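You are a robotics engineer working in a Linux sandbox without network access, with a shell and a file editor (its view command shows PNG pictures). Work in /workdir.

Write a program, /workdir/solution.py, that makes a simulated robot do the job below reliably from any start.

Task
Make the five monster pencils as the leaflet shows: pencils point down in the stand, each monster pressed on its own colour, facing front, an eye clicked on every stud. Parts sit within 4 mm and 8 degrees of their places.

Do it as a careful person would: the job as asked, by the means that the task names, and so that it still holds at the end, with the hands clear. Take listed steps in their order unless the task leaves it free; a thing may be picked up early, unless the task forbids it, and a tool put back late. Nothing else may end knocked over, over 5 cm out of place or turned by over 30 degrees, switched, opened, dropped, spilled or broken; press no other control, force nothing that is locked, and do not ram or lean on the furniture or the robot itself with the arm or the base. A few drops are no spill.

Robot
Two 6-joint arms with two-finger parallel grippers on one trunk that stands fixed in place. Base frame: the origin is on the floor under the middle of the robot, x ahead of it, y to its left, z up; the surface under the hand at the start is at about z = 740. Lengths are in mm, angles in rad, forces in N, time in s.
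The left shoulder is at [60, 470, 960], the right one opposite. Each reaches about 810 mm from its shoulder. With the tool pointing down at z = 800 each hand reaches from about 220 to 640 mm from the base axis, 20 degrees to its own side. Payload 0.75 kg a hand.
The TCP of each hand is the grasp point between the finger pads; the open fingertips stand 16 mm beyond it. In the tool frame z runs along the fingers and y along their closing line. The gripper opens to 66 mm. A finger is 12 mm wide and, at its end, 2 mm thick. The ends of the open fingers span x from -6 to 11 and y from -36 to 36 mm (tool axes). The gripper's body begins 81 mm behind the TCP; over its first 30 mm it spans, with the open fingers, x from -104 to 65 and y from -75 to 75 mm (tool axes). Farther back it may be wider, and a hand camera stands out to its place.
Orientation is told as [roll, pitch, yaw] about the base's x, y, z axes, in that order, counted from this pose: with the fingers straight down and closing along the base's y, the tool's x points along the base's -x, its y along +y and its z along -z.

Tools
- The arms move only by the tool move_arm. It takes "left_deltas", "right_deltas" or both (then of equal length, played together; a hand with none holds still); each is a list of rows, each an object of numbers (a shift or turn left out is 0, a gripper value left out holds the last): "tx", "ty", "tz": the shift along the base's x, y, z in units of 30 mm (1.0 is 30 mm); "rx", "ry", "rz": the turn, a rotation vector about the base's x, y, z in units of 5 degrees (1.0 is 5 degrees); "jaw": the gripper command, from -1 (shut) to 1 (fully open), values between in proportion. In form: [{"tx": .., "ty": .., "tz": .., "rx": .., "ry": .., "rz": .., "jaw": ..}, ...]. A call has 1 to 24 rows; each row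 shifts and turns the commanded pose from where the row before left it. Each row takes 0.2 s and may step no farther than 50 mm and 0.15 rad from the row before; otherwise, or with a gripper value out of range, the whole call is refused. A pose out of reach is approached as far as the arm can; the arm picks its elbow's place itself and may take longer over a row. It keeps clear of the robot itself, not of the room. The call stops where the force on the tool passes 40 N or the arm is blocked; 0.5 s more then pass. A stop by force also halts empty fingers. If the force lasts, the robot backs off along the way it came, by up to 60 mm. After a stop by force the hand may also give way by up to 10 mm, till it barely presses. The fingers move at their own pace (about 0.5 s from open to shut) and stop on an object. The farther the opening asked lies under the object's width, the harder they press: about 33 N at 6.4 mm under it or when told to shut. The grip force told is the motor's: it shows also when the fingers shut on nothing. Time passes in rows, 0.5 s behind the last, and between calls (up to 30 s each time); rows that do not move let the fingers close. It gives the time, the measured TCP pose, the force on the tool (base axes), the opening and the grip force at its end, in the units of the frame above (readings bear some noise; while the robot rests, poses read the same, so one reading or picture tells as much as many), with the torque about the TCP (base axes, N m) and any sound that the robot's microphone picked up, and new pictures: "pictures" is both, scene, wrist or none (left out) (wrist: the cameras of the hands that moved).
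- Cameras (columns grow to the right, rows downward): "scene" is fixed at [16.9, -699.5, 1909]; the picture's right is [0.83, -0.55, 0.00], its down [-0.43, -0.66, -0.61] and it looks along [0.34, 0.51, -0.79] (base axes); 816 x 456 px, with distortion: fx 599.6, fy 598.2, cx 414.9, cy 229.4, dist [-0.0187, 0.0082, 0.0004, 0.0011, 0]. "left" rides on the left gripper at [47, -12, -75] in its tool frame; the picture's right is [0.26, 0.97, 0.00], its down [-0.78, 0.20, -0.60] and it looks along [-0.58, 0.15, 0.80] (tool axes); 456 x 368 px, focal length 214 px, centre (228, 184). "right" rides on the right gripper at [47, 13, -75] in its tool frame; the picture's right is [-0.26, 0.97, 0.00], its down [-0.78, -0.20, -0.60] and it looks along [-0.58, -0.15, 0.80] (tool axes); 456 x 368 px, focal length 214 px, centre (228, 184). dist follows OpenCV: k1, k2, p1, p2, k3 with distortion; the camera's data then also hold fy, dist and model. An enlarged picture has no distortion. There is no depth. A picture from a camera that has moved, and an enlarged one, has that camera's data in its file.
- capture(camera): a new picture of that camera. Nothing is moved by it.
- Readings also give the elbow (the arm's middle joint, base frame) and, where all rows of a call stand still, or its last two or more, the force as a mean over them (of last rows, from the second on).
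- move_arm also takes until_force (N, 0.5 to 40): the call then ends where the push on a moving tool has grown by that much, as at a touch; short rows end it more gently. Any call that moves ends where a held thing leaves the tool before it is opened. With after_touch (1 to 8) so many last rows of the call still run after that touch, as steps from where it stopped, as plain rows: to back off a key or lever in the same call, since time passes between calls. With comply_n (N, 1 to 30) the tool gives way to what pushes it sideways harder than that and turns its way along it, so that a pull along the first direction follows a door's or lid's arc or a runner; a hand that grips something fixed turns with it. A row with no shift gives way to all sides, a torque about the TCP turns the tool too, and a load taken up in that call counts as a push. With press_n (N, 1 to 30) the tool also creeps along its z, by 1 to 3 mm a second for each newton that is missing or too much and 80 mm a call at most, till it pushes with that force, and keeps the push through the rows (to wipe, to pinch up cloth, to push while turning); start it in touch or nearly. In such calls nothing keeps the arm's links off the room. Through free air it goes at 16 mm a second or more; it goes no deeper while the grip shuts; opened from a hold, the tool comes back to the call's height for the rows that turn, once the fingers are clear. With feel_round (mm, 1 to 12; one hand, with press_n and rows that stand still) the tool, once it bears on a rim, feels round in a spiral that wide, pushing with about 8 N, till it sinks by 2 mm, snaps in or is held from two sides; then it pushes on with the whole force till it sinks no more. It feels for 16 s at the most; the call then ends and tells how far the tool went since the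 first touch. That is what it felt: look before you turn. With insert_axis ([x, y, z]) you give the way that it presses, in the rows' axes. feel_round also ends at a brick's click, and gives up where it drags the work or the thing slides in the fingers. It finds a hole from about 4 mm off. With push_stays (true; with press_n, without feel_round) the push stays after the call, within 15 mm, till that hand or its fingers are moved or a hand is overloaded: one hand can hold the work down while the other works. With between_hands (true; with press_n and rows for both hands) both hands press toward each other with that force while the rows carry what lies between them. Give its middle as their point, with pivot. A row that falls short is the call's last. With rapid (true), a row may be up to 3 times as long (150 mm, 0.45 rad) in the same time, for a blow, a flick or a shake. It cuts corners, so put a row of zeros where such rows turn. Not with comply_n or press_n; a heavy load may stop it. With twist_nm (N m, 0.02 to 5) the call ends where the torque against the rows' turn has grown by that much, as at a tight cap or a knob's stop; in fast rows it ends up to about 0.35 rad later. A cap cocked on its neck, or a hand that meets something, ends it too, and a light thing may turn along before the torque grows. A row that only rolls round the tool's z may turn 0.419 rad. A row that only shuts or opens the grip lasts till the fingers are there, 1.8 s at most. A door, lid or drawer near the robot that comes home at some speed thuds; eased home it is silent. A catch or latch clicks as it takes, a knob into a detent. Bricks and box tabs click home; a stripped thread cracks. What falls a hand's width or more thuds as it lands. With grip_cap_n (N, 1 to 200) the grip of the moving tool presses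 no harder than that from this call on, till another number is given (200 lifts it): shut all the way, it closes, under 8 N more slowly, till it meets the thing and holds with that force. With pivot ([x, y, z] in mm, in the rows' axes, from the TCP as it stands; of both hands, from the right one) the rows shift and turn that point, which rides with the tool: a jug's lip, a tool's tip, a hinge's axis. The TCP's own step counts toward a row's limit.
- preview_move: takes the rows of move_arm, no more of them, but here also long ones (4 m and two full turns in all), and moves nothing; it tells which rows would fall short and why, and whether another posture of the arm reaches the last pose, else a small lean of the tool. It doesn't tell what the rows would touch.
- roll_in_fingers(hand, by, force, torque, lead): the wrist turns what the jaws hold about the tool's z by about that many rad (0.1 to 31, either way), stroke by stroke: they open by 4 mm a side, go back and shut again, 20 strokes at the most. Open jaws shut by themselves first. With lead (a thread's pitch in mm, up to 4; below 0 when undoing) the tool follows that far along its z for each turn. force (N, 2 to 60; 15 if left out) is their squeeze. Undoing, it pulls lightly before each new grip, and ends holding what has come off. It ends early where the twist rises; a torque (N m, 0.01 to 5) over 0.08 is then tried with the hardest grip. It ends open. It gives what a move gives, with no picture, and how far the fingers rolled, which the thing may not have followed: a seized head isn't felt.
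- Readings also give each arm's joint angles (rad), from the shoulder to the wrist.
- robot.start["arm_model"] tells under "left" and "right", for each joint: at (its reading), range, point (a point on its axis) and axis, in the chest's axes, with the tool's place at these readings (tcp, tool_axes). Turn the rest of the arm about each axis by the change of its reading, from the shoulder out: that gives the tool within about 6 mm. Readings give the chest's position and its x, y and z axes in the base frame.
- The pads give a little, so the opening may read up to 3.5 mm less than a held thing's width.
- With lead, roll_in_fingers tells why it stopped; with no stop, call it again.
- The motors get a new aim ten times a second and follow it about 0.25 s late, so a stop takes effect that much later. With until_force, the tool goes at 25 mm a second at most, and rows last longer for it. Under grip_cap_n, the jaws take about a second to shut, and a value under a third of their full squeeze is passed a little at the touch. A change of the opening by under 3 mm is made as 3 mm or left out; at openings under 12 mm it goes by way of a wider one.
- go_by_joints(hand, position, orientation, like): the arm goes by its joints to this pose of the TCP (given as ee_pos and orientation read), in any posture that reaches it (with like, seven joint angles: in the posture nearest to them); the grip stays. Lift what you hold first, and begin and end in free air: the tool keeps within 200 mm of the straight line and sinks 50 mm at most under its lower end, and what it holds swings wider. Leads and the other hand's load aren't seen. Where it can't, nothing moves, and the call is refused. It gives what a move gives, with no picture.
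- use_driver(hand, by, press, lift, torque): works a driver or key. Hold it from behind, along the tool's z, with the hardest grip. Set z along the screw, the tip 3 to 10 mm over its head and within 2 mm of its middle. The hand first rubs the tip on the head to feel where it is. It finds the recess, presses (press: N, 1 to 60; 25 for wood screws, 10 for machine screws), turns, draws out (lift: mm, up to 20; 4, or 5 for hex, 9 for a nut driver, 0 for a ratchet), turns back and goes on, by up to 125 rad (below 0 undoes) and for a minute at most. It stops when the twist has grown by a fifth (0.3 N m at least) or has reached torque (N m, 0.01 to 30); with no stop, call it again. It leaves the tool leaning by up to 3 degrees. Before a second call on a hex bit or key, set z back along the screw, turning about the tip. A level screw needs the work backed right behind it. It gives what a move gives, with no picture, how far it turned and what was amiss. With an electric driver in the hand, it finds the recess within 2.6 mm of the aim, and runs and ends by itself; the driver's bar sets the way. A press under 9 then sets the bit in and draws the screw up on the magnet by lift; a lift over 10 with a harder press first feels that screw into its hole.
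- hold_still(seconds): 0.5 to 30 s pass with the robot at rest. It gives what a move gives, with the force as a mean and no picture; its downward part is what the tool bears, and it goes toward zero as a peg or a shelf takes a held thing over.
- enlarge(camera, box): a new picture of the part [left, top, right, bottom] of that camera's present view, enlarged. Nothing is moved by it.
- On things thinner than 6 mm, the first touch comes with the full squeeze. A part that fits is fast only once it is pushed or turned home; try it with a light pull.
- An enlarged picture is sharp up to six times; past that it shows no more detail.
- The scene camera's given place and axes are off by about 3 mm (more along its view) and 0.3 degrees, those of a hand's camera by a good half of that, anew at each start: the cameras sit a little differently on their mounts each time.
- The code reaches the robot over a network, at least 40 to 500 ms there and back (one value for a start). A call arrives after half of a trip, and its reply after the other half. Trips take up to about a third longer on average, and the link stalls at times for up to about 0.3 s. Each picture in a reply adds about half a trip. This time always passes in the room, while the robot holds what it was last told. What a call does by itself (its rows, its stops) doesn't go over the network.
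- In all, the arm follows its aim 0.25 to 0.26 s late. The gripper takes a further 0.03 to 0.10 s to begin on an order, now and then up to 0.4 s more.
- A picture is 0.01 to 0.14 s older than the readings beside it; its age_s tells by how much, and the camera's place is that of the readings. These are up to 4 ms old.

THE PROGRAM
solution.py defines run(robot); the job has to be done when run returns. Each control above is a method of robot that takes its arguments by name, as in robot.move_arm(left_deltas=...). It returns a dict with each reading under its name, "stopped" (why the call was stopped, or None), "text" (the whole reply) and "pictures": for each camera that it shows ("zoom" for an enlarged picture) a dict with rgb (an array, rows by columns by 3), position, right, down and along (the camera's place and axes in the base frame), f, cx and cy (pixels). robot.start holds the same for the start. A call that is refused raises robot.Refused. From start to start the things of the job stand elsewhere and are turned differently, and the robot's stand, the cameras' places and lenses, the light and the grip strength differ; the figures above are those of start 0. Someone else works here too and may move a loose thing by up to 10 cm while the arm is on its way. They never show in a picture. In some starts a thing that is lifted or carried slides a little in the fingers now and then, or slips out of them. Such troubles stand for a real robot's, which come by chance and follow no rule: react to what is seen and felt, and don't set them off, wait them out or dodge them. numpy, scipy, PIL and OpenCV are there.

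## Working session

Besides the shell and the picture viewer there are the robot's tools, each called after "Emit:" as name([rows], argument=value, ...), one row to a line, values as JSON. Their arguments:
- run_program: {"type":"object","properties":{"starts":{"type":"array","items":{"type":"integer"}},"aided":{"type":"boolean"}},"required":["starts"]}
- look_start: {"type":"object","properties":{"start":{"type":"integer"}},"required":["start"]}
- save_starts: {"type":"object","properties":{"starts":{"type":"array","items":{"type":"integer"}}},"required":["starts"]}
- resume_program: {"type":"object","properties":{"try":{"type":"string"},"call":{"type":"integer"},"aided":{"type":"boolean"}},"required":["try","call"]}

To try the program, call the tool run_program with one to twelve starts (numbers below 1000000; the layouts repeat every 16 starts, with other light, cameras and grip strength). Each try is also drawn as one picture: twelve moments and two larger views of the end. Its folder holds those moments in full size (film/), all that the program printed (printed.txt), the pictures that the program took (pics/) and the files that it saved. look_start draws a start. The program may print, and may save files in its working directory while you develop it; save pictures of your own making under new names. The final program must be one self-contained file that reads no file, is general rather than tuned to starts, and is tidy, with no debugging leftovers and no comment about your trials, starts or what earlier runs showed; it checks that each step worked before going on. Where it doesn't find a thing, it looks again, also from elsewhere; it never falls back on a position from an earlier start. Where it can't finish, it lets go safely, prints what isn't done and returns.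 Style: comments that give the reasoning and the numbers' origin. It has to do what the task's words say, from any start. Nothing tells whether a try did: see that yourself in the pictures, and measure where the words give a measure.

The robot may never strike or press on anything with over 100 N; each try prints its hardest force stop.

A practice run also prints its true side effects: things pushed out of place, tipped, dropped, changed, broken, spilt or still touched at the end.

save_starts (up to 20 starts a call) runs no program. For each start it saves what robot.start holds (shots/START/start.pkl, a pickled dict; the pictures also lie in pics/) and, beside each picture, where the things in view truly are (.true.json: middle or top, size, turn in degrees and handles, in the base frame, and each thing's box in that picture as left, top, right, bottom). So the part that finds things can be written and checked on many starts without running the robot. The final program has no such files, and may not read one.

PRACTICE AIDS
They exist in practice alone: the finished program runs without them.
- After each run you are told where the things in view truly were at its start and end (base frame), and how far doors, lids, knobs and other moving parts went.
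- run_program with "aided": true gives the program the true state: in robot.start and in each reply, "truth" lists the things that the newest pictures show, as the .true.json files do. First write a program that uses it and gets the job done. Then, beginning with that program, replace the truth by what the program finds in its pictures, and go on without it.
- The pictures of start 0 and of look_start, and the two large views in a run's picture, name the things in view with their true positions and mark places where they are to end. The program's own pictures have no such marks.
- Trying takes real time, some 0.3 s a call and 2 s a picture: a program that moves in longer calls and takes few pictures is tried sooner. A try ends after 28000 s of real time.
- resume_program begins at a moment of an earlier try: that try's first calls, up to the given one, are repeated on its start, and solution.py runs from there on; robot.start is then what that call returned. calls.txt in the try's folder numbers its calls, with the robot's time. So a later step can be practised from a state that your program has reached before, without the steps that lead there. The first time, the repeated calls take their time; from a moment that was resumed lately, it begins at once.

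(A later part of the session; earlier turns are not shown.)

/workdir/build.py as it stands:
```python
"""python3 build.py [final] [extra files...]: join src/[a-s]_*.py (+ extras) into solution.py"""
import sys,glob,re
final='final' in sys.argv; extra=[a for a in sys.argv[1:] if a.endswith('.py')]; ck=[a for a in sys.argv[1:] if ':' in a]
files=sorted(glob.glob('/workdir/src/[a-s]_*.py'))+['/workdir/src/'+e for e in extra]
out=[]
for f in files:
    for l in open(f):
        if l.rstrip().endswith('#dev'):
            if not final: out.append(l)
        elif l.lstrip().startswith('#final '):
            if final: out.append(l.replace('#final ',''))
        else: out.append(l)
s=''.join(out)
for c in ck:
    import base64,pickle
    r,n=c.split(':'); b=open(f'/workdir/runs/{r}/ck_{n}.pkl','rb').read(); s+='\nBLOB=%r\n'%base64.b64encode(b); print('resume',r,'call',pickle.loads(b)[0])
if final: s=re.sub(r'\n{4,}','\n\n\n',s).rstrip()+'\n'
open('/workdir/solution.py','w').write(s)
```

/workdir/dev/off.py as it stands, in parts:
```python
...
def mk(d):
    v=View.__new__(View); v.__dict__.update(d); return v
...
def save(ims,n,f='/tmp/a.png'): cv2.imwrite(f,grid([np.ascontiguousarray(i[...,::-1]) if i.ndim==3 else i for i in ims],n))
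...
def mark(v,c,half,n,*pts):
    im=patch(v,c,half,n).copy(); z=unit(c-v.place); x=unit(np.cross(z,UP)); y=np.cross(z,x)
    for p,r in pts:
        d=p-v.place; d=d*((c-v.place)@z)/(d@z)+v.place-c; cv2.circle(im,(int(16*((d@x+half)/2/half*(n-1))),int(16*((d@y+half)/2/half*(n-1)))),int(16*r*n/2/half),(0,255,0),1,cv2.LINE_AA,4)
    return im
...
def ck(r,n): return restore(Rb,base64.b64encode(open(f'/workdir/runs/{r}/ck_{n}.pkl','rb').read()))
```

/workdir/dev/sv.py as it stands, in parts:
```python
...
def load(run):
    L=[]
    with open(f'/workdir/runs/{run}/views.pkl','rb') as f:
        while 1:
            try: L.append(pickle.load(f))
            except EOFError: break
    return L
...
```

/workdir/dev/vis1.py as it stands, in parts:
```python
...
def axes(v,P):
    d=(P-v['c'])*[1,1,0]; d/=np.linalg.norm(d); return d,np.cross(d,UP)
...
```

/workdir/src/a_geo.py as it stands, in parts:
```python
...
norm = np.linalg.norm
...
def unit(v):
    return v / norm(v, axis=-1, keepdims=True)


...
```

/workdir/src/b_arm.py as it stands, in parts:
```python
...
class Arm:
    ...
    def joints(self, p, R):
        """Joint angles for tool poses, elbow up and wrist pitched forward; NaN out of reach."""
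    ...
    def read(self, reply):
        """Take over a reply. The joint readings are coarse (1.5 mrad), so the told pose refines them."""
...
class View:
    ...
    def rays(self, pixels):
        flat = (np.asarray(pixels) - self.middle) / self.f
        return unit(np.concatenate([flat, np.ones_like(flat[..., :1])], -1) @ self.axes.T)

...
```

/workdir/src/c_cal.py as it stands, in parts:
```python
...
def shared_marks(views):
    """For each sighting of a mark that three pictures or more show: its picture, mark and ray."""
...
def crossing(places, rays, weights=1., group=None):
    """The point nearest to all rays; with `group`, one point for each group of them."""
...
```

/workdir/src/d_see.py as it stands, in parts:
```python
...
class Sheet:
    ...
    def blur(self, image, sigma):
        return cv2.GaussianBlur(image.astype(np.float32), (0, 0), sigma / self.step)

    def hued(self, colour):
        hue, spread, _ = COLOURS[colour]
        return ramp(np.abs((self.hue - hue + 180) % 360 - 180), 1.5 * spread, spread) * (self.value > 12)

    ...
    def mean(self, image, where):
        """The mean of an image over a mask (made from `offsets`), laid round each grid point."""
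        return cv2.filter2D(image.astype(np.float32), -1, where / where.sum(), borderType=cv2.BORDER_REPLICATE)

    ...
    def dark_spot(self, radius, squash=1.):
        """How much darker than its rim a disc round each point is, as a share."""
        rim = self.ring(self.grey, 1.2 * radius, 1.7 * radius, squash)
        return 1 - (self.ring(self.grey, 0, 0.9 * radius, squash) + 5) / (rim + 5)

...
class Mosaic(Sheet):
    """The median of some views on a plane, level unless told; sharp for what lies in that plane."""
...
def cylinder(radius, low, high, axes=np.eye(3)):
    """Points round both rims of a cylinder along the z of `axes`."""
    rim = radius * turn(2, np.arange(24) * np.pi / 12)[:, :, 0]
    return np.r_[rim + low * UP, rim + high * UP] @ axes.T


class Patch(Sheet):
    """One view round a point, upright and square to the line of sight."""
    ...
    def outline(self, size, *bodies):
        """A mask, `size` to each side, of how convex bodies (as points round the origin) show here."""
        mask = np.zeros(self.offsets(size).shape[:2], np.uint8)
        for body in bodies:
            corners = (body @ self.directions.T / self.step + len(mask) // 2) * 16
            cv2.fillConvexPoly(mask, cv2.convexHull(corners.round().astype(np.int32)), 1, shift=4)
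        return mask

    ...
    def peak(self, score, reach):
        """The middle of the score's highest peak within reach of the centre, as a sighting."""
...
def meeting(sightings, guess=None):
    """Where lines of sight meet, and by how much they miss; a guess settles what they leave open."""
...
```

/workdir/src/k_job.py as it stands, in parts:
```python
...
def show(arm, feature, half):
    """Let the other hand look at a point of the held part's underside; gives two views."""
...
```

```bash
cd /workdir; cat src/j_look.py src/k_job.py src/s_dev.py src/t_1.py src/t_3.py dev/off.py dev/sv.py
```

```text
# ---------------------------------------------------------------- looking closely

def toward(azimuth, weight=1.):
    """A wish that the line of sight heads this way; 40 degrees off costs `weight`."""
    return lambda sight: weight * (wrap(heading(sight) - azimuth) / 0.7) ** 2


def athwart(*others):
    """A wish that it heads across these lines: 50 degrees or more from each, and 25 at least."""
    def wish(sight):
        apart = np.min([np.abs(np.sin(heading(sight) - heading(other))) for other in others], 0)
        return np.where(apart > 0.42, 3 * ramp(apart, 0.77, 0.42) ** 2, np.inf)
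    return wish


def face(rig, target, rises, wish, parts=(), keep_off=()):
    """Bring a free hand's camera to face the target, which lies in these parts. Gives the arm."""
    choices = []
    for arm in rig.arms:
        other = rig.other(arm)
        if not arm.held:
            busy = other.solids(None if other.held else PARKED) + list(keep_off)
            choices.append((arm, *vantage(arm, target, rises, wish, rig.world.solids(parts) + busy, rig.world.solids() + busy)))
    arm, q, cost = min(choices, key=lambda choice: choice[2])
    log('  face', arm.name, target, cost)  #dev
    if q is None:
        raise Trouble('no hand can get a look at %s' % target.round())
    other = rig.other(arm)
    if not other.held:
        other.park()
    arm.travel(q, hold=2, jaw=OPEN)
    return arm


def inspect_pencil(view, pencil, across):
    """Bring a pencil's line up to date, in the plane that it spans with `across`."""
    sheet = Mosaic([view], pencil.place, (115, 45), 1, (pencil.axes[:, 2], across))
    middle, way, score = find_line(sheet, pencil.colour, np.arange(-24, 25, 2.))
    along = (middle - pencil.place) @ way
    log('   pencil line', pencil.axes.T @ (middle - pencil.place), np.degrees(way @ across), score)  #dev
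    if score < 0.12:
        raise Trouble('the %s is not where it was' % pencil)
    pencil.place, pencil.axes = middle - along * way, rotation(np.cross(pencil.axes[:, 2], way)) @ pencil.axes


def inspect_monster(rig, monster):
    """Find an upright monster's pose from two sides: its place by its studs, its turn by its mouth."""
    top = monster.place + FLANGE * UP
    above = face(rig, top, (-70, -62, -54), lambda sight: 3 + 3 * sight[:, 2], [monster]).zoom(top, 45)
    first = sight_studs(above, monster.colour, top, monster.axes, 18)
    top = first.at_height(top[2])
    front = face(rig, monster.place, (-36, -28, -20), toward(heading(monster.axes[:, 0])), [monster]).zoom(top - 15 * UP, 45)
    second = sight_studs(front, monster.colour, top, monster.axes, 6)
    top, miss = meeting([first, second])
    angle, plain = face_turn(front, monster.colour, top - FLANGE * UP, np.eye(3), np.radians(np.arange(-180, 180, 3)))
    log('   monster', top - FLANGE * UP, np.degrees(angle), 'scores', first.score, second.score, plain, 'miss', miss)  #dev
    if min(first.score, second.score) < 0.25 or miss > 2 or plain < 0.03:
        raise Trouble('the %s is not as it was' % monster)
    monster.place, monster.axes = top - FLANGE * UP, turn(2, angle)


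def inspect_eye(rig, eye):
    """Find an upright eye's pose by its ball and its pupil, from above."""
    above = face(rig, eye.place, (-75, -67, -59), lambda sight: 3 + 3 * sight[:, 2], [eye]).zoom(eye.place, 36)
    pupil = sight_pupil(above, eye.place + eye.axes @ PUPIL, 8)
    ball = sight_ball(above, pupil.at_height(eye.place[2] + PUPIL[2]) - PUPIL[2] * UP, 13)
    place = ball.at_height(eye.place[2])
    back = place - pupil.at_height(eye.place[2] + PUPIL[2])
    log('   eye', place, np.degrees(heading(back)), 'scores', ball.score, pupil.score, norm(back[:2]))  #dev
    if ball.score < 0.18 or pupil.score < 0.25:
        raise Trouble('the eye is not where it was')
    eye.place, eye.axes = place, turn(2, heading(back))


# ---------------------------------------------------------------- taking and putting down

WIDTHS = {'pencil': (3, 10), 'monster': (24, 52), 'eye': (13, 23)}      # the opening on each, least and most
SHOWING = np.array([1.0, 0.15, 1.6, 0.15, 0.8, 1.45])   # in the middle, the held part's underside to the other hand


def check_hold(arm):
    if not WIDTHS[arm.held.kind][0] < arm.gap < WIDTHS[arm.held.kind][1]:
        part, arm.held = arm.held, None
        raise Trouble('the %s is not in the %s hand' % (part, arm.name))


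def take(arm, part, grip):
    """Come at a part from above, look once more, grip it and lift it."""
    p, R = grip.pose(part.place, part.axes)
    arm.rig.other(arm).park()
    arm.travel(arm.joints(p + LIFT * UP, R), hold=2, jaw=OPEN)
    if part.kind == 'pencil':
        inspect_pencil(arm.rig.kept(arm.view(arm.picture())), part, part.axes[:, 1])
    else:
        arm.zoom(part.place, 50)
    p, R = grip.pose(part.place, part.axes)
    arm.slide(p + 25 * UP, R, jaw=grips_for(part.kind)[2], hold=1)
    arm.settle(grip.at, part.place + 25 * UP, R, (1, 1, 4, 0.03, 0.03, 0.03), 3)
    arm.slide(p + 2 * UP, R, step=6, hold=1)
    arm.settle(grip.at, part.place, R, (0.6, 0.6, 1, 0.03, 0.03, 0.03), 5)
    arm.fingers(0)
    log('   gripped', part, arm.gap, arm.local(part.place) - grip.at)  #dev
    arm.held, arm.grip = part, Grip(arm.local(part.place) * [1, 0, 1], arm.pose()[1].T @ part.axes)
    check_hold(arm)
    p, R = arm.pose()
    arm.slide(p + LIFT * UP, R, step=6, hold=1)
    check_hold(arm)


def let_go(arm, gap, away):
    """Open to this gap and draw the hand away."""
    part, arm.held = arm.held, None
    arm.fingers(gap)
    arm.slide(arm.pose()[0] + away, step=8)


def lower(arm, point, over, until, most):
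    """Lower a point of the tool upright to a height, or till it bears with `most` N. Gives that push."""
    arm.sink(point, over, 1.5)
    unloaded, push = arm.aim - arm.reading, 0.
    while arm.where(point)[2] > until and push < most:
        arm.sink(point, over, 2.5)
        push = arm.push(point, unloaded)
        log('    lower', arm.where(point) - over, push, arm.force)  #dev
    return push


def put_down(arm, place, axes):
    """Set the held part down on the mat and let go of it."""
    part, (p, R) = arm.held, arm.grip.pose(place, axes)
    arm.rig.other(arm).park()
    arm.travel(arm.joints(p + LIFT * UP, R), hold=1)
    check_hold(arm)
    arm.slide(p + 9 * UP, R, step=8, hold=1)
    lower(arm, arm.grip.at, arm.held.place, place[2] - 8, 2.5)
    let_go(arm, min(arm.gap + 14, OPEN), (LIFT + 10) * UP)


def show(arm, feature, half):
    """Let the other hand look at a point of the held part's underside; gives two views."""
    part = arm.held
    arm.travel(SHOWING, hold=1)
    check_hold(arm)
    target, across, views = part.place + part.axes @ feature, arm.pose()[1][:, 1], []
    for lean in (0.55, -0.55):
        wanted = unit(part.axes[:, 2] + lean * across)
        rises = np.degrees(np.arcsin(wanted[2])) + np.array([-8, 0, 8])
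        views.append(face(arm.rig, target, rises, lambda sight: 30 * (1 - sight @ wanted), [part]).zoom(target, half))
    return views


# ---------------------------------------------------------------- the three steps

def stand_pencil(rig, colour):
    world, pencil = rig.world, rig.world.pencils[colour]
    home = world.hole(colour) + (PENCIL_LENGTH / 2 - HOLE_DEPTH) * UP
    turns = np.radians(np.arange(-40, 21, 10))

    def costs(arm, grips):
        return np.array([effort(arm, grips, home, turn(2, a), world.solids([pencil]), 30, 72) + abs(a) for a in turns])

    arm, grip, stop = choose(rig, pencil, lambda arm, grips: costs(arm, grips).min(0))
    take(arm, pencil, grip)
    axes = turn(2, turns[costs(arm, arm.grip.only(None)).argmin()])
    arm.travel(arm.joints(*arm.grip.pose(home + 72 * UP, axes)), hold=1)
    check_hold(arm)
    # The pads fix the pencil to the plane between them; where it lies in that plane is seen from the side.
    below = arm.solids(arm.joints(*arm.grip.pose(home, axes)))
    observer = face(rig, world.hole(colour) + 45 * UP, (-35, -25), athwart(arm.pose()[1][:, 2]), [pencil], below)
    view = rig.kept(observer.view(observer.picture()))
    inspect_pencil(view, pencil, pencil.axes[:, 0])
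    arm.hold(pencil)
    top = Mosaic([view], world.hole(colour), 22, 0.5)
    hole, score = top.best(top.blur(top.dark_spot(6), 0.7) * (norm(top.at, axis=2) < 10))
    log('   hole', hole - world.hole(colour), score)  #dev
    point = arm.grip.at - PENCIL_LENGTH / 2 * arm.grip.axes[:, 2]
    R = axes @ arm.grip.axes.T
    arm.slide(hole + 8 * UP - R @ point, R, step=6, hold=1)
    arm.settle(point, hole + 6 * UP, R, (0.8, 0.8, 3, 0.02, 0.02, 0.1), 5)
    arm.slide(hole - 40 * UP - R @ point, R, step=5, hold=1)
    log('   down', arm.where(point) - hole, arm.force)  #dev
    let_go(arm, 30, -45 * arm.pose()[1][:, 2])
    pencil.place, pencil.axes, pencil.placed = hole + (PENCIL_LENGTH / 2 - HOLE_DEPTH) * UP, np.eye(3), True


def checkpoint(rig, name):  #dev
    robot, rig.robot = rig.robot, None  #dev
    import io  #dev
    class P(pickle.Pickler):  #dev
        def persistent_id(s, o): return o.__name__ if isinstance(o, type) and o in (Rig, Arm, World, Part, Grip) else None  #dev
    def flat(o):  #dev
        return dict(o.__dict__)  #dev
    parts = rig.world.parts(); W = flat(rig.world)  #dev
    for k in ('pencils', 'monsters', 'eyes'): W.pop(k)  #dev
    A = [{**flat(a), 'rig': None, 'held': parts.index(a.held) if a.held else None, 'grip': a.grip and tuple(a.grip)} for a in rig.arms]  #dev
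    pickle.dump((rig.calls, W, [flat(p) for p in parts], A, getattr(rig, 'memo', {})), open('ck_%s.pkl' % name, 'wb')); rig.robot = robot  #dev
    log('CHECKPOINT', name, rig.calls)  #dev
def restore(robot, blob):  #dev
    import base64  #dev
    calls, W, P, A, memo = pickle.loads(base64.b64decode(blob)); w = World(); w.__dict__.update(W); parts = []  #dev
    for d in P:  #dev
        p = Part.__new__(Part); p.__dict__.update(d); parts.append(p)  #dev
        if p.kind == 'eye': w.eyes.append(p)  #dev
        else: getattr(w, p.kind + 's')[p.colour] = p  #dev
    rig = Rig.__new__(Rig); rig.robot, rig.world, rig.calls, rig.truth, rig.nviews, rig.tag, rig.memo = robot, w, calls, robot.start.get('truth'), 0, '', memo  #dev
    rig.arms = tuple(Arm.__new__(Arm) for a in A)  #dev
    for a, d in zip(rig.arms, A): a.__dict__.update(d); a.rig = rig; a.held = None if d['held'] is None else parts[d['held']]; a.grip = d['grip'] and Grip(*d['grip'])  #dev
    return rig  #dev
def true(rig, kind, p):  #dev
    T = [t for t in rig.truth or [] if t['name'].endswith(kind)]  #dev
    if not T: return None  #dev
    t = min(T, key=lambda t: norm(np.array(t['centre']) - p)); return t['centre'], t['yaw'] + 90, t['tilt']  #dev
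def run(robot):
    rig = Rig(robot, World()); first_survey(rig); checkpoint(rig, 'survey')
    for colour in ('green', 'purple', 'orange', 'blue', 'red'):
        rig.tag = colour; stand_pencil(rig, colour)
    checkpoint(rig, 'pencils')
    for m in rig.world.monsters.values():
        rig.tag = m.colour; inspect_monster(rig, m)
    for e in rig.world.eyes:
        rig.tag = 'eye'; inspect_eye(rig, e); log(true(rig, 'eye', e.place))
    checkpoint(rig, 'seen')
def run(robot):
    rig = Rig(robot, World()); w = rig.world; first_survey(rig); checkpoint(rig, 'survey')
    k = int(robot.start['left_ee_pos'][0] * 10) % 5
    todo = [list(w.monsters.values())[(k + j) % 5] for j in (0, 1, 2)] + sorted(w.eyes, key=lambda e: -e.place[1])[:3]
    for part in todo:
      try:
        rig.tag = str(part); log('==', part)
        (inspect_eye if part.kind == 'eye' else inspect_monster)(rig, part); log(true(rig, part.kind, part.place))
        spots = free_spots(w, part); stop = resting(w, part.kind, spots[np.abs(spots[:, 1] - 60).argmin()], 0.)
        arm, grip, _ = choose(rig, part, lambda a, g: effort(a, g, *stop, w.solids([part]), grips_for(part.kind)[2]) - 3)
        take(arm, part, grip); arm.zoom(part.place, 40); f = (SOCKET if part.kind == 'monster' else -EYE_HEIGHT) * UP
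        V = show(arm, f, 30); log('SHOW', V[0].n, (part.place + part.axes @ f).tolist(), part.axes.round(4).tolist(), arm.gap)
        arm.zoom(part.place, 40)
        put_down(arm, *stop); arm.zoom(part.place, 50); log('put', part.place, true(rig, part.kind, part.place))
      except Trouble as t:
        log('TROUBLE', t)
        if any(a.held for a in rig.arms): return
"""offline: load a survey run and calibrate"""
import os,sys,pickle; os.environ['LOGF']='/dev/null'; exec(open('/workdir/solution.py').read()); OUT=sys.stdout
sys.path.insert(0,'/workdir/dev'); from u import grid
class FakeRobot:
    def __init__(s,n): s.start=pickle.load(open(f'/workdir/shots/{n%16}/start.pkl','rb'))
def survey_of(run):
    D=pickle.load(open(f'/workdir/runs/{run}/D.pkl','rb')); rig=Rig(FakeRobot(int(run.split('start')[1])),World()); shots=[]
    for name,reading,rgb,mount,lens,truth in D:
        arm=rig.arms[name=='right']; arm.mount=arm.told_mount=mount; arm.lens=lens; arm.reading=reading
        v=arm.view(dict(rgb=rgb,f=lens[0],cx=lens[1][0],cy=lens[1][1])); v.truth=truth; shots.append((arm,reading,v))
    return rig,shots
def mk(d):
    v=View.__new__(View); v.__dict__.update(d); return v
def views_of(r): return [mk(d) for n,d in pickle.load(open(f'/tmp/{r}.pkl','rb'))]
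def loadv(run):
    L=[]
    with open(f'/workdir/runs/{run}/views.pkl','rb') as f:
        while 1:
            try: L.append(mk(pickle.load(f)))
            except EOFError: break
    return L
def patch(v,c,half,n=120):
    z=unit(c-v.place); x=unit(np.cross(z,UP)); y=np.cross(z,x); g=np.linspace(-half,half,n)
    return v.sample(c+g[None,:,None]*x+g[:,None,None]*y)
def save(ims,n,f='/tmp/a.png'): cv2.imwrite(f,grid([np.ascontiguousarray(i[...,::-1]) if i.ndim==3 else i for i in ims],n))
def survey_views(run): return [mk({**d,'arm':n}) for n,d in pickle.load(open(f'/workdir/runs/{run}/survey.pkl','rb'))]
SHIFT={0:(0,0),8:(0,0),10:(0,0),12:(0,0),1:(-50,0),3:(-50,0),2:(-50,50),4:(-100,150),5:(0,50),6:(-50,100),14:(-50,100),7:(-100,0),9:(-100,0),11:(0,100),13:(0,100),15:(-100,100)}
TP=dict(purple=233,red=271,blue=309,green=347,orange=385); TM=dict(green=(530,-242,-81),orange=(530,-317,-93),purple=(615,-205,-90),red=(615,-280,-85),blue=(615,-355,-104))
def surveyed(run):
    S,cal,marks,T=pickle.load(open(f'/workdir/runs/{run}/S.pkl','rb')); n=int(run.split('start')[1]); rig=Rig(FakeRobot(n),World())
    for a,(o,m) in zip(rig.arms,cal): a.offset,a.mount=o,m
    return rig,[(rig.arms[nm=='right'],r,p) for nm,r,p in S],marks,T,np.r_[SHIFT[n%16],0]
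R22=['022_start%d'%n for n in (8,20,23,27,30,31,34,44)]
def top(m): return np.ascontiguousarray(np.clip(m,0,255).astype(np.uint8).swapaxes(0,1)[::-1,::-1])
def prep(r):
    rig,shots,marks,T,d=surveyed(r)
    for arm in rig.arms:
        V=[a.view(p,q) for a,q,p in shots if a is arm][:6]
        m=Mosaic(V,np.array([440.,100-200*arm.side,749]),(120,200),8); px=m.rgb[m.seen&(m.value<250)]; b=px[:,2]/px[:,0]; g=np.median((px/px.mean(1,keepdims=True))[b>np.median(b)],0); arm.balance=1/g
    return [a.view(p,q) for a,q,p in shots],marks,T,d
def old(n):
    V=loadv(f'021_start{n}'); S=survey_views(f'021_start{n}')
    for v in V+S: v.open=np.ones(v.rgb.shape[:2],np.uint8)
    m=Mosaic([S[k] for k in (12,13,14,15)],np.array([440.,-100,749]),(120,200),8); px=m.rgb[m.seen&(m.value<250)&(m.value>70)]; b=px[:,2]/px[:,0]; g=np.median((px/px.mean(1,keepdims=True))[b>np.median(b)],0)
    for v in V: v.rgb=np.minimum(v.rgb/g,255).astype(np.uint8)
    return V
def mark(v,c,half,n,*pts):
    im=patch(v,c,half,n).copy(); z=unit(c-v.place); x=unit(np.cross(z,UP)); y=np.cross(z,x)
    for p,r in pts:
        d=p-v.place; d=d*((c-v.place)@z)/(d@z)+v.place-c; cv2.circle(im,(int(16*((d@x+half)/2/half*(n-1))),int(16*((d@y+half)/2/half*(n-1)))),int(16*r*n/2/half),(0,255,0),1,cv2.LINE_AA,4)
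    return im
import base64
class Rb: start={}
def ck(r,n): return restore(Rb,base64.b64encode(open(f'/workdir/runs/{r}/ck_{n}.pkl','rb').read()))
import sys,pickle; sys.path.insert(0,'/workdir/dev')
from u import *
def load(run):
    L=[]
    with open(f'/workdir/runs/{run}/views.pkl','rb') as f:
        while 1:
            try: L.append(pickle.load(f))
            except EOFError: break
    return L
if __name__=='__main__':
    L=load(sys.argv[1]); n=int(sys.argv[2]); sc=float(sys.argv[3]); idx=eval('np.r_['+sys.argv[4]+']') if len(sys.argv)>4 else [v['n'] for v in L]
    ims=[]
    for v in L:
        if v['n'] in idx:
            im=cv2.resize(np.ascontiguousarray(v['rgb'][::-1,::-1,::-1]),None,fx=sc,fy=sc,interpolation=cv2.INTER_AREA); cv2.putText(im,f"{v['n']} c{v['call']} {v['tag']}",(3,14),0,.45,(0,255,255),1); ims.append(im)
    cv2.imwrite('/tmp/a.png',grid(ims,n))
```

```bash
cd /workdir; python3 build.py t_3.py; cat > /tmp/s1.py <<'E'
exec(open('/workdir/dev/off.py').read())
S=pickle.load(open('/tmp/show.pkl','rb'))
print(len(S)); ims=[]
for r,tag,p,ax,V in S:
    V=[v if isinstance(v,View) else mk(v) for v in V]
    print(r,tag,p,[ (np.round(norm(v.place-p)), np.round(np.degrees(np.arccos(unit(p-v.place)@ax[:,2])))) for v in V])
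    for v in V: ims.append(mark(v,p,24,150,(p,3.5)))
save(ims,9)
E
python3 /tmp/s1.py
```

```text
21
026_start11 orange monster [ 306.7   -6.3 1020.4] [(np.float64(136.0), np.float64(28.0)), (np.float64(135.0), np.float64(27.0)), (np.float64(107.0), np.float64(127.0))]
026_start11 blue monster [ 306.4   -5.2 1026.1] [(np.float64(140.0), np.float64(28.0)), (np.float64(134.0), np.float64(28.0)), (np.float64(105.0), np.float64(122.0))]
026_start15 purple monster [ 310.8   -6.7 1020.5] [(np.float64(132.0), np.float64(26.0)), (np.float64(135.0), np.float64(30.0)), (np.float64(110.0), np.float64(134.0))]
026_start15 orange monster [ 309.8   -4.3 1025.6] [(np.float64(136.0), np.float64(30.0)), (np.float64(134.0), np.float64(26.0)), (np.float64(109.0), np.float64(128.0))]
026_start15 blue monster [ 302.3   -2.5 1031. ] [(np.float64(137.0), np.float64(32.0)), (np.float64(133.0), np.float64(25.0)), (np.float64(102.0), np.float64(114.0))]
026_start15 white eye [ 319.3   14.5 1023.7] [(np.float64(135.0), np.float64(29.0)), (np.float64(130.0), np.float64(28.0)), (np.float64(103.0), np.float64(141.0))]
026_start15 white eye [ 321.4   16.3 1020. ] [(np.float64(134.0), np.float64(30.0)), (np.float64(130.0), np.float64(28.0)), (np.float64(104.0), np.float64(141.0))]
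026_start15 white eye [ 315.7  -15.6 1028.1] [(np.float64(134.0), np.float64(30.0)), (np.float64(136.0), np.float64(29.0)), (np.float64(105.0), np.float64(141.0))]
026_start2 red monster [ 310.2   -7.2 1014. ] [(np.float64(134.0), np.float64(26.0)), (np.float64(135.0), np.float64(30.0)), (np.float64(113.0), np.float64(135.0))]
026_start2 green monster [ 310.1   -6.3 1014.3] [(np.float64(133.0), np.float64(26.0)), (np.float64(134.0), np.float64(31.0)), (np.float64(111.0), np.float64(135.0))]
026_start2 purple monster [ 303.9   -4.8 1019.5] [(np.float64(133.0), np.float64(25.0)), (np.float64(136.0), np.float64(31.0)), (np.float64(106.0), np.float64(122.0))]
026_start2 white eye [ 314.9   17.5 1022. ] [(np.float64(136.0), np.float64(29.0)), (np.float64(132.0), np.float64(26.0)), (np.float64(106.0), np.float64(131.0))]
026_start2 white eye [ 317.   -14.7 1029.4] [(np.float64(141.0), np.float64(30.0)), (np.float64(138.0), np.float64(25.0)), (np.float64(106.0), np.float64(141.0))]
026_start2 white eye [ 315.5  -15.1 1026.9] [(np.float64(138.0), np.float64(29.0)), (np.float64(137.0), np.float64(27.0)), (np.float64(106.0), np.float64(141.0))]
026_start5 green monster [ 312.4   -7.1 1016.4] [(np.float64(134.0), np.float64(30.0)), (np.float64(136.0), np.float64(30.0)), (np.float64(109.0), np.float64(133.0))]
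026_start9 red monster [ 312.2   -8.4 1011.3] [(np.float64(134.0), np.float64(31.0)), (np.float64(134.0), np.float64(30.0)), (np.float64(111.0), np.float64(134.0))]
026_start9 green monster [ 312.9   -7.9 1014.1] [(np.float64(134.0), np.float64(25.0)), (np.float64(137.0), np.float64(29.0)), (np.float64(112.0), np.float64(134.0))]
026_start9 purple monster [ 312.4  -10.4 1014.3] [(np.float64(135.0), np.float64(28.0)), (np.float64(136.0), np.float64(30.0)), (np.float64(110.0), np.float64(133.0))]
026_start9 white eye [ 320.2  -19.7 1021.4] [(np.float64(136.0), np.float64(28.0)), (np.float64(138.0), np.float64(29.0)), (np.float64(105.0), np.float64(139.0))]
026_start9 white eye [ 320.5  -17.  1022.2] [(np.float64(138.0), np.float64(30.0)), (np.float64(139.0), np.float64(27.0)), (np.float64(107.0), np.float64(141.0))]
026_start9 white eye [ 318.4  -16.4 1024.9] [(np.float64(141.0), np.float64(32.0)), (np.float64(137.0), np.float64(26.0)), (np.float64(106.0), np.float64(140.0))]
```

View /tmp/a.png

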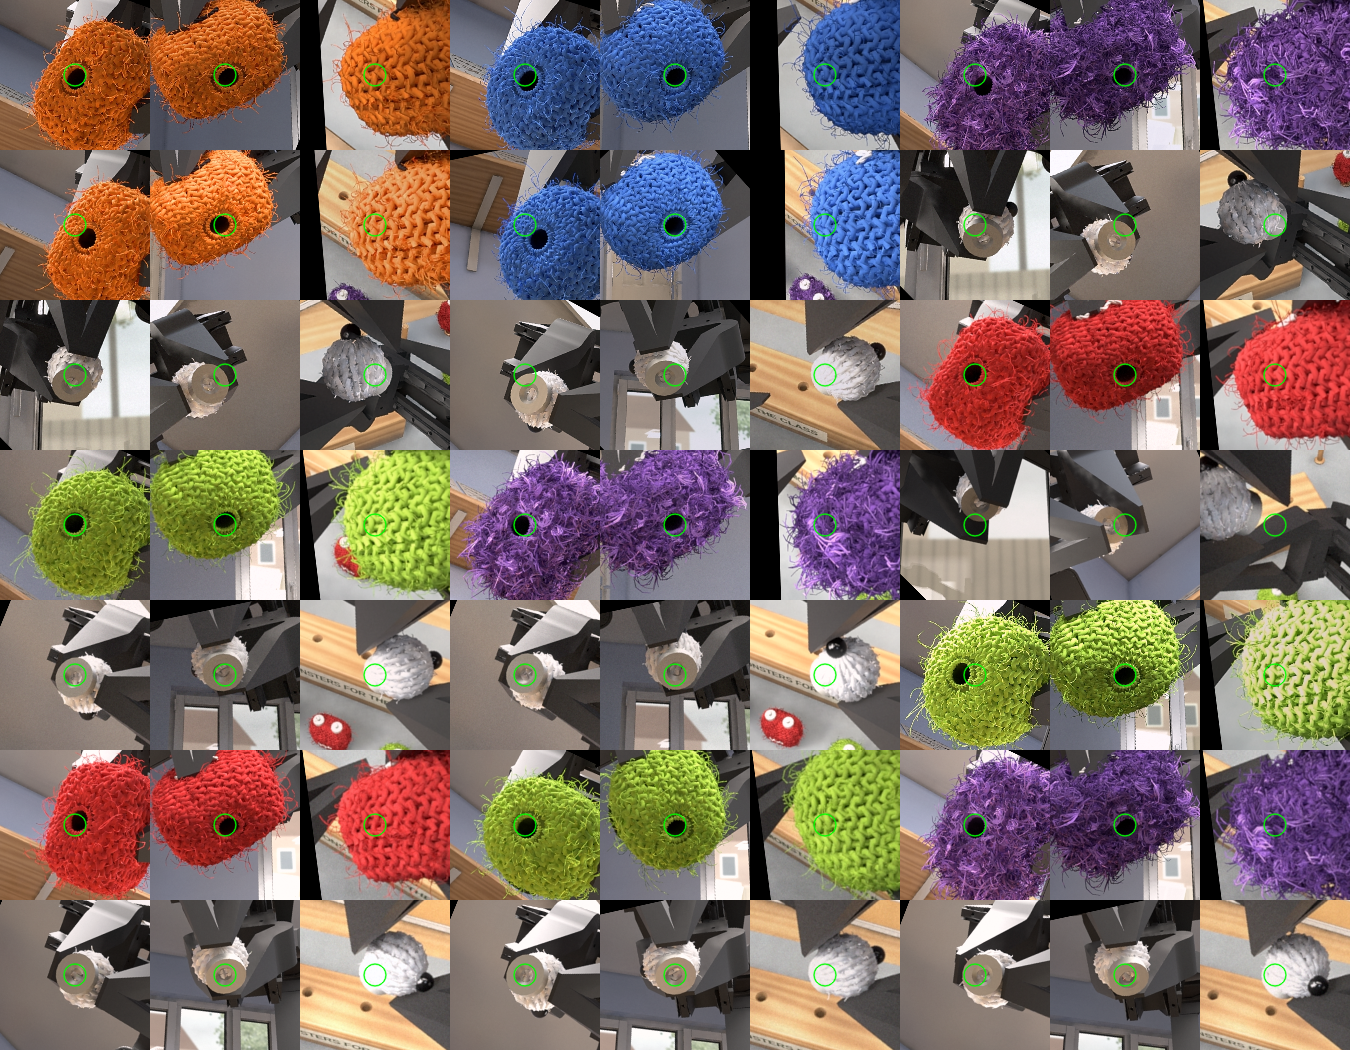

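```bash
cd /workdir; cat > /tmp/s2.py <<'E'
exec(open('/workdir/dev/off.py').read())
S=pickle.load(open('/tmp/show.pkl','rb'))
def sock(view,colour,guess,normal,reach):
    P=Patch(view,guess,reach+8); n=P.directions@normal; c=abs(P.sight@normal)
    def ell(a,b):
        m=P.outline(8,cylinder(b,0,0,ax)); 
        return m-P.outline(8,cylinder(a,0,0,ax)) if a else m
    ring=P.mean(P.value,ell(4.2,6)); dark=1-(P.mean(P.value,ell(0,3.3))+3)/(ring+3)
    return P.peak(dark*P.mean(P.hued(colour),ell(5,8)),reach)
for r,tag,p,ax,V in S:
    V=[v if isinstance(v,View) else mk(v) for v in V]; col,kind=tag.split()
    c=p+ax[:,2]*(27 if kind=='monster' else 9.7)
    T=[t for v in V for t in v.truth if t['name'].endswith(kind) and norm(np.array(t['centre'])-c)<25]
    t=T[0] if T else None
    s=''
    if kind=='monster':
        ss=[sock(v,col,p,ax[:,2],10) for v in V[:2]]; m,miss=meeting(ss); s=f'sock-pred {m-p} miss {miss:.1f} sc {ss[0].score:.2f} {ss[1].score:.2f} each {ss[0].point-p} {ss[1].point-p}'
    print(r[4:],tag,'pred-true',t and c-t['centre'],t and (t['tilt'],t['yaw']),round(np.degrees(np.arccos(ax[2,2]))),s)
print(T[0])
E
python3 /tmp/s2.py; for n in 15 2 9 11; do grep -E "calibrated|doubt|^level|eye \[|monster \[|^\(\[" runs/026_start$n/o.txt | cut -c1-200; done
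```

```text
start11 orange monster pred-true [ 4.  -2.5  3.8] (52, -175.0) 53 sock-pred [-0.3 -0.7 -1.1] miss 0.7 sc 0.83 0.78 each [ 0.7 -1.  -0.8] [-1.  -0.4 -0.9]
start11 blue monster pred-true [ 4.3 -1.5  3.6] (57, -173.0) 57 sock-pred [ 0.5 -1.8 -0.7] miss 0.5 sc 0.86 0.80 each [ 0.7 -1.7 -1.2] [-0.2 -0.2 -0.7]
start15 purple monster pred-true [ 5.2  5.3 -1. ] (47, 170.0) 47 sock-pred [ 1.1 -4.7  0.8] miss 0.4 sc 0.84 0.74 each [ 0.6 -3.9 -1.6] [ 0.8 -0.2 -0.4]
start15 orange monster pred-true [ 3.5  6.5 -0.6] (52, -177.0) 52 sock-pred [ 3.4 -6.8  2.1] miss 0.3 sc 0.75 0.74 each [ 1.2 -5.2 -2.3] [1.8 0.3 0.1]
start15 blue monster pred-true [4.1 5.4 0.9] (64, -160.0) 64 sock-pred [ 3.4 -6.5  0.1] miss 1.0 sc 0.79 0.75 each [ 1.4 -5.2 -3.2] [ 0.3  0.1 -0.2]
start15 white eye pred-true [2.3 0.7 1.2] (39, 64.0) 40 
start15 white eye pred-true [ 6.3  1.4 -0.5] (39, 41.0) 39 
start15 white eye pred-true [2.7 6.3 1.5] (40, 59.0) 39 
start2 red monster pred-true [ 2.6 -5.   1.7] (46, 173.0) 46 sock-pred [-0.1  1.1  0.4] miss 0.3 sc 0.78 0.78 each [0.2 1.  0.3] [-0.4  0.2  0.7]
start2 green monster pred-true [ 2.6 -3.1 -0.1] (46, 171.0) 46 sock-pred [-0.   0.3  1.4] miss 0.1 sc 0.81 0.73 each [-0.3  0.7  0.4] [-0.1  0.4  1.4]
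start2 purple monster pred-true [ 2.6 -3.3  1. ] (57, -172.0) 57 sock-pred [0.8 1.2 0.7] miss 0.6 sc 0.86 0.77 each [ 1.   1.4 -0.1] [0.5 0.3 1.2]
start2 white eye pred-true [  1.6 -10.9 -11.1] (46, 44.0) 45 
start2 white eye pred-true [ 1.  -2.1  0.8] (40, 38.0) 41 
start2 white eye pred-true [ 2.5 -4.3 -0.7] (41, -175.0) 40 
start5 green monster pred-true [-3.7 -3.9  0.9] (46, 175.0) 47 sock-pred [ 0.6  4.7 -2.1] miss 0.4 sc 0.84 0.82 each [2.1 4.  0.2] [ 0.2 -0.1 -0.4]
start9 red monster pred-true [-4.1 -1.2 -0.1] (47, 170.0) 47 sock-pred [-1.6 -0.5 -0.2] miss 0.4 sc 0.74 0.75 each [-1.6 -0.6  0.6] [-1.2 -0.2 -0.5]
start9 green monster pred-true [-4.8 -1.7  1.7] (46, 66.0) 46 sock-pred [-0.4 -0.7 -1.1] miss 0.3 sc 0.84 0.75 each [ 0.1 -1.1 -0.5] [-0.7 -0.3 -1.1]
start9 purple monster pred-true [-4.7 -2.1  1.9] (47, 171.0) 47 sock-pred [-0.2 -0.1 -1.1] miss 0.4 sc 0.82 0.78 each [ 0.6 -0.5 -0.4] [-0.5 -0.3 -0.8]
start9 white eye pred-true [-4.2 -1.7  2. ] (34, -22.0) 38 
start9 white eye pred-true [-6.  -0.9  2.8] (37, 39.0) 38 
start9 white eye pred-true [-3.  -0.4  1.6] (29, -47.0) 38 
{'name': 'snap-on eye', 'centre': [321.0, -22.0, 1031.0], 'size': [19.0, 21.0, 19.0], 'yaw': -47.0, 'tilt': 29, 'foot_top_z': [1016.0, 1046.0]}
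calibrated 3073 0.7 0.18 [  4  60  23  85  88  43  83   2  15   4  17  22  20  34 126  43  16 164 147  41 163  85  88  21  76  50 124  91  43  84  95 181]
  left [-11.1  -2.4   5.7  17.5 -13.6  32.1] [ 46.4 -12.1 -74. ] [ 2.2  2.4 -0.2] doubt [0.5 0.9 0.8 0.3 0.4 2.1] [0.4 0.5 0.5]
  right [-15.1  -1.1   0.2  48.9 -12.3 -29.2] [ 47.4  13.  -75.8] [ 0.3  0.3 -0.2] doubt [0.4 0.9 1.  0.3 0.4 2.1] [0.5 0.6 0.6]
level 747.5 [('green pencil', [410.0, 449.0, 766.0]), ('purple pencil', [411.0, 335.0, 766.0]), ('orange pencil', [409.0, 487.0, 766.0]), ('blue pencil', [411.0, 411.0, 766.0]), ('red pencil', [411.0,
   monster [ 519.7 -101.6  790.4] -0.59 scores 0.63 0.44 0.38 miss 0.15
([515.0, -105.0, 792.0], 0.0, 0)
   monster [ 432.7 -213.8  789.5] -1.24 scores 0.58 0.48 0.12 miss 0.26
([428.0, -217.0, 792.0], -4.0, 0)
   monster [ 517.6 -252.8  791. ] -14.94 scores 0.9 0.63 0.39 miss 0.19
([513.0, -256.0, 792.0], -14.0, 0)
   eye [336.8 -15.8 757.2] 24.83 scores 0.97 0.69 9.03
([330.0, -21.0, 758.0], 25.0, 0)
   eye [283.1 -45.2 757.2] -37.51 scores 1.13 0.62 9.85
([275.0, -45.0, 758.0], -36.0, 0)
   eye [336.4 -69.1 757.2] -17.62 scores 0.88 0.64 9.27
([330.0, -72.0, 758.0], -17.0, 0)
calibrated 4202 0.68 0.22 [  3  60  18  72  70  61  87  12  35  15  29  43  40  35 105  84  21 200 171  69 178 118 104  28 136 133 221 161 141 143 186  81]
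  left [  2.8  -0.1   2.3   6.6 -20.8  28.1] [ 48.4 -11.9 -76.4] [-1.7  0.9 -0.3] doubt [0.4 0.8 0.7 0.2 0.3 2.1] [0.4 0.5 0.5]
  right [  8.2   5.   -3.8 -37.6   2.   24.4] [ 47.2  13.1 -76.5] [0.4 1.9 0.1] doubt [0.4 0.7 0.6 0.2 0.3 2.1] [0.4 0.5 0.4]
level 747.0 [('green pencil', [464.0, 393.0, 765.0]), ('purple pencil', [462.0, 279.0, 765.0]), ('orange pencil', [464.0, 431.0, 765.0]), ('blue pencil', [463.0, 355.0, 765.0]), ('red pencil', [463.0,
   monster [ 564.7 -235.4  790.8] 3.66 scores 0.47 0.43 0.32 miss 0.16
([565.0, -230.0, 792.0], 5.0, 0)
   monster [ 481.9 -196.8  789.5] 12.12 scores 0.83 0.63 0.12 miss 0.14
([480.0, -192.0, 792.0], 9.0, 0)
   monster [ 567.4 -160.   789.9] 1.08 scores 0.67 0.45 0.43 miss 0.34
([565.0, -155.0, 792.0], 0.0, 0)
   eye [384.3 -74.4 756.7] 23.66 scores 1.13 0.66 9.12
([380.0, -71.0, 758.0], 25.0, 0)
   eye [ 313.2 -100.6  756.7] -60.18 scores 0.99 0.6 9.76
([310.0, -95.0, 758.0], -60.0, 0)
   eye [ 383.9 -125.9  756.7] -17.32 scores 1.04 0.49 9.97
([380.0, -122.0, 758.0], -17.0, 0)
calibrated 3430 0.65 0.26 [  5  49  19  81  81  40  93   3  18   6  14  18  18  21  85  98  70 168 132 105 136 118 110  14  50  17 163 123  47 126  57 143]
  left [ 17.9   4.6  -6.5 -33.2  -1.4 -22.9] [ 48.  -10.6 -79.3] [ 0.1 -0.8 -0. ] doubt [0.5 0.8 0.6 0.2 0.3 2. ] [0.4 0.4 0.5]
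  right [-4.1 -0.7  3.4 -4.6 27.1  2.9] [ 48.   13.5 -75.5] [-2.6 -1.5 -0. ] doubt [0.4 0.8 0.9 0.4 0.5 2.1] [0.5 0.6 0.6]
level 749.0 [('green pencil', [410.0, 344.0, 767.0]), ('purple pencil', [408.0, 230.0, 767.0]), ('orange pencil', [410.0, 382.0, 767.0]), ('blue pencil', [410.0, 306.0, 767.0]), ('red pencil', [409.0,
   monster [ 505.9 -284.   791.1] 2.05 scores 0.44 0.45 0.33 miss 0.12
([515.0, -280.0, 792.0], 5.0, 0)
   monster [ 421.3 -244.7  790.8] 9.74 scores 0.85 0.55 0.12 miss 0.2
([429.0, -242.0, 792.0], 9.0, 0)
   monster [ 506.6 -209.1  790.5] -1.45 scores 0.73 0.41 0.45 miss 0.07
([514.0, -205.0, 792.0], 0.0, 0)
   eye [ 324.6 -121.4  758.7] 23.6 scores 0.82 0.67 9.36
([330.0, -121.0, 758.0], 24.0, 0)
   eye [ 269.3 -146.4  758.7] -37.52 scores 0.75 0.67 9.26
([275.0, -145.0, 758.0], -37.0, 0)
   eye [ 324.2 -173.1  758.7] -17.93 scores 0.74 0.46 9.79
([330.0, -172.0, 758.0], -17.0, 0)
calibrated 2269 0.67 0.19 [ 18  30  26  14  28   7  27   6  21  20  32  33  28  34  26  62  42 147 131 103 109  70   7  35  58  16  76  70  26  79  38 108]
  left [-3.3 -0.8 -6.6 15.2 -6.1 22.3] [ 45.7 -12.8 -73.4] [-0.5  0.7 -0.1] doubt [0.7 1.3 0.9 0.3 0.4 2.2] [0.6 0.7 0.8]
  right [  3.4  -0.1  -5.  -17.8  -1.3 -30.4] [ 45.8  13.2 -75.1] [-0.1  0.7 -0.2] doubt [0.6 1.1 1.1 0.4 0.5 2.1] [0.6 0.7 0.6]
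level 752.0 [('green pencil', [516.0, 445.0, 770.0]), ('purple pencil', [516.0, 331.0, 770.0]), ('orange pencil', [516.0, 483.0, 770.0]), ('blue pencil', [516.0, 407.0, 770.0]), ('red pencil', [516.0,
   monster [ 532.7 -218.7  794.9] -3.81 scores 0.51 0.43 0.15 miss 0.3
([530.0, -217.0, 792.0], -3.0, 0)
   monster [ 617.6 -257.9  794.2] -18.39 scores 0.9 0.6 0.37 miss 0.48
([614.0, -255.0, 792.0], -14.0, 0)
```

```bash
cd /workdir; ls runs | tr '\n' ' '; cat > /tmp/s3.py <<'E'
exec(open('/workdir/dev/off.py').read())
def shots_of(run):
    rig=ck(run,'survey'); V=[mk(d) for d in pickle.load(open(f'/workdir/runs/{run}/over.pkl','rb'))]; out=[]
    for k,v in enumerate(V):
        best=None
        for a in rig.arms:
            R=v.axes@a.mount[1].T; p=v.place-R@a.mount[0]; q=a.joints(p,R)
            side=[0]*7+[1]*7+[0]*9+[1]*9
            if a is rig.arms[side[k]]: out.append((a,q-a.offset,dict(rgb=v.rgb,f=v.f,cx=v.middle[0],cy=v.middle[1])))
    return rig,out,V
if __name__=='__main__':
  for run in ('026_start15','026_start5','026_start2','026_start9','026_start11'):
    rig,shots,V=shots_of(run); print(run,len(V))
    L=[v for v,s in zip(V,shots) if s[0].name=='left']; Rr=[v for v,s in zip(V,shots) if s[0].name=='right']
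    pic,mk_,ray=shared_marks(V); side=np.array([s[0].name=='right' for s in shots])[pic]
    pl=np.array([v.place for v in V])[pic]; rays=(np.array([v.axes for v in V])[pic]@ray[...,None])[...,0]
    nl,nr=np.bincount(mk_,~side),np.bincount(mk_,side); both=np.flatnonzero((nl>=2)&(nr>=2)); D=[]
    for m in both:
        i,j=(mk_==m)&~side,(mk_==m)&side; a,b=crossing(pl[i],rays[i]),crossing(pl[j],rays[j])
        ma=max(norm(np.cross(a-pl[i],rays[i]),axis=1).max(),norm(np.cross(b-pl[j],rays[j]),axis=1).max())
        if ma<1.5 and norm(a-b)<25: D.append(np.r_[a,b-a])
    D=np.array(D); print(' marks',mk_.max(),'any both',((nl>0)&(nr>0)).sum(),'2+2',len(D))
    for lo,hi in((200,450),(450,650),(650,800),(800,5000)):
        s=(D[:,0]>lo)&(D[:,0]<hi)
        if s.sum(): print('   x',lo,hi,s.sum(),np.median(D[s],0))
E
python3 /tmp/s3.py
```

```text
002_start4 003_start4 004_start0 005_start0 005_start6 006_start0 007_start0 008_start0 009_start0 010_start0 011_start0 012_start0 013_start1 014_start0 015_start0 016_start0 017_start0 018_start0 019_start0 020_start0 020_start4 020_start6 020_start8 021_start1 021_start13 021_start14 021_start4 021_start6 021_start8 022_start20 022_start23 022_start27 022_start30 022_start31 022_start34 022_start44 022_start8 023_start0 023_start4 023_start6 023_start7 024_start0 025_start0 026_start11 026_start14 026_start15 026_start2 026_start5 026_start9 026_start15 32
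 marks 688 any both 450 2+2 49
   x 450 650 2 [632.9 221.5 807.4   1.2  -2.   -1.2]
   x 650 800 47 [718.3 143.6 909.1   0.8   0.5  -0.1]
026_start5 32
 marks 642 any both 373 2+2 52
   x 650 800 9 [776.2 296.1 847.5   0.1   0.7  -0.2]
   x 800 5000 43 [854.6  76.4 976.3   1.9   0.1   0. ]
026_start2 32
 marks 837 any both 546 2+2 75
   x 650 800 50 [728.3 155.9 853.   -0.3  -0.2   0.3]
   x 800 5000 25 [823.9  56.4 987.2  -0.6   0.    0.1]
026_start9 32
 marks 786 any both 519 2+2 42
   x 650 800 42 [689.9 123.  858.7  -0.6   0.2  -0. ]
026_start11 32
 marks 529 any both 296 2+2 37
   x 650 800 7 [761.3 265.9 859.9   1.2   0.1   0.2]
   x 800 5000 30 [841.  100.4 987.9  -0.8   0.   -0. ]
```

```bash
cd /workdir; grep -E "face|eye \[|^\(\[|choose" runs/026_start15/o.txt | cut -c1-120 | sed -n 1,50p; cat > /tmp/s4.py <<'E'
exec(open('/tmp/s3.py').read().split('if __name__')[0])
for run in ('026_start15','026_start5','026_start2'):
    rig,shots,V=shots_of(run); w=rig.world; print(run,w.holes[2]-np.r_[SHIFT[int(run.split('start')[1])%16],0]-[525,20,805])
    for k,v in enumerate(V):
        o=[]
        for h in w.holes:
            top=Mosaic([v],h,14,0.5)
            if top.seen.mean()>0.95:
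                p,s=top.best(top.blur(top.dark_spot(6),0.7)*(norm(top.at,axis=2)<8))
                if s>0.15: o.append((p-h)[:2])
        if len(o)>1: print('  ',k,shots[k][0].name,len(o),np.median(o,0),'sight',unit(w.holes[2]-v.place),round(norm(w.holes[2]-v.place)))
E
python3 /tmp/s4.py
```

```text
  face right [ 518.  -106.   812.5] 0.43
  face right [ 518.  -106.   790.5] 0.44
([515.0, -105.0, 792.0], 0.0, 0)
  choose purple monster right az 84.0 tilt 28.0 slant 0.0 cost -2.06 -2.06 None
  face left [ 312.1   -5.6 1018.6] 1.0
  face left [ 312.1   -5.6 1018.6] 0.5
  face right [ 434.  -211.   812.5] 0.38
  face right [ 434.  -211.   790.5] 0.43
([428.0, -217.0, 792.0], -4.0, 0)
  choose orange monster right az 78.0 tilt 36.0 slant 0.0 cost -1.49 -1.49 None
  face left [ 309.8   -5.6 1017.3] 0.94
  face left [ 309.8   -5.6 1017.3] 0.61
  face right [ 515.  -250.   812.5] 0.43
  face right [ 515.  -250.   790.5] 0.43
([513.0, -256.0, 792.0], -14.0, 0)
  choose blue monster right az 78.0 tilt 52.0 slant 0.0 cost 2.68 2.68 None
  face left [ 302.1   -4.  1022.2] 0.85
  face left [ 302.1   -4.  1022.2] 0.5
  face right [339.2 -21.  757.2] 0.49
   eye [336.8 -15.8 757.2] 24.83 scores 0.97 0.69 9.03
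([330.0, -21.0, 758.0], 25.0, 0)
  choose white eye left az -130.0 tilt 15.0 slant 0.0 cost -0.11 -0.11 None
  face right [ 321.    13.1 1019.9] 0.73
  face right [ 321.    13.1 1019.9] 0.45
  face left [284.2 -37.  757.2] 0.47
   eye [283.1 -45.2 757.2] -37.51 scores 1.13 0.62 9.85
([275.0, -45.0, 758.0], -36.0, 0)
  choose white eye left az -110.0 tilt 15.0 slant 0.0 cost 0.16 0.16 None
  face right [ 321.2   14.3 1017.7] 0.74
  face right [ 321.2   14.3 1017.7] 0.46
  face right [338.2 -66.  757.2] 0.46
   eye [336.4 -69.1 757.2] -17.62 scores 0.88 0.64 9.27
([330.0, -72.0, 758.0], -17.0, 0)
  choose white eye right az -180.0 tilt 15.0 slant 0.0 cost -0.07 -0.07 None
  face left [ 317.   -14.4 1024. ] 1.05
  face left [ 317.   -14.4 1024. ] 0.93
026_start15 [ 3.   3.  -1.5]
   2 left 3 [ 1.  -0.5] sight [ 0.1 -0.5 -0.8] 313
   3 left 3 [0.5 0. ] sight [ 0.3  0.1 -0.9] 281
   4 left 3 [ 0.5 -0.5] sight [ 0.3 -0.2 -0.9] 284
   5 left 5 [1.  0.5] sight [ 0.5 -0.4 -0.8] 333
   9 right 2 [1.5 0.2] sight [ 0.1  0.7 -0.7] 420
   12 right 4 [1.  0.5] sight [ 0.4  0.6 -0.7] 416
   15 left 5 [2.  0.5] sight [ 0.4 -0.7 -0.6] 460
   24 right 5 [1.  0.5] sight [ 0.3  0.8 -0.5] 575
026_start5 [-5.   1.  -4.5]
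   3 left 3 [-0.5  2. ] sight [ 0.6 -0.1 -0.8] 320
   4 left 3 [0. 2.] sight [ 0.6 -0.3 -0.8] 337
   5 left 4 [1.  1.2] sight [ 0.6 -0.4 -0.7] 405
   6 left 4 [0.2 1.5] sight [ 0.3 -0.6 -0.7] 382
   10 right 2 [ 1.  -0.2] sight [ 0.6  0.2 -0.8] 328
   11 right 2 [-0.5 -0.8] sight [ 0.6  0.4 -0.7] 351
   12 right 5 [0.5 1.5] sight [ 0.6  0.5 -0.6] 426
   13 right 3 [-1.  -0.5] sight [ 0.3  0.7 -0.7] 409
   14 left 2 [1.2 1.5] sight [ 0.5 -0.6 -0.6] 345
   18 left 2 [0.2 3.2] sight [ 0.8  0.1 -0.6] 225
   21 left 3 [0. 1.] sight [ 0.3 -0.7 -0.6] 357
   23 right 2 [-0.2 -0.2] sight [ 0.5  0.7 -0.6] 372
   30 right 3 [-0.5  1.5] sight [ 0.3  0.8 -0.6] 390
026_start2 [ 3. -3. -2.]
   3 left 2 [ 0.  -0.5] sight [ 0.5 -0.1 -0.9] 304
   4 left 3 [ 0. -1.] sight [ 0.5 -0.3 -0.8] 322
   5 left 5 [ 0.5 -1. ] sight [ 0.6 -0.5 -0.7] 385
   6 left 2 [ 1. -1.] sight [ 0.2 -0.6 -0.7] 370
   10 right 2 [-0.5 -1. ] sight [ 0.5  0.2 -0.9] 301
   11 right 2 [-0.2 -1.2] sight [ 0.5  0.4 -0.8] 327
   12 right 5 [0. 0.] sight [ 0.5  0.5 -0.7] 398
   15 left 5 [-0.5 -1.5] sight [ 0.4 -0.7 -0.6] 522
   16 left 2 [-0.8 -2.5] sight [ 0.1 -0.9 -0.4] 432
   18 left 2 [0. 0.] sight [ 0.8  0.1 -0.6] 196
   24 right 2 [-0.2 -0.5] sight [ 0.4  0.7 -0.5] 550
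```

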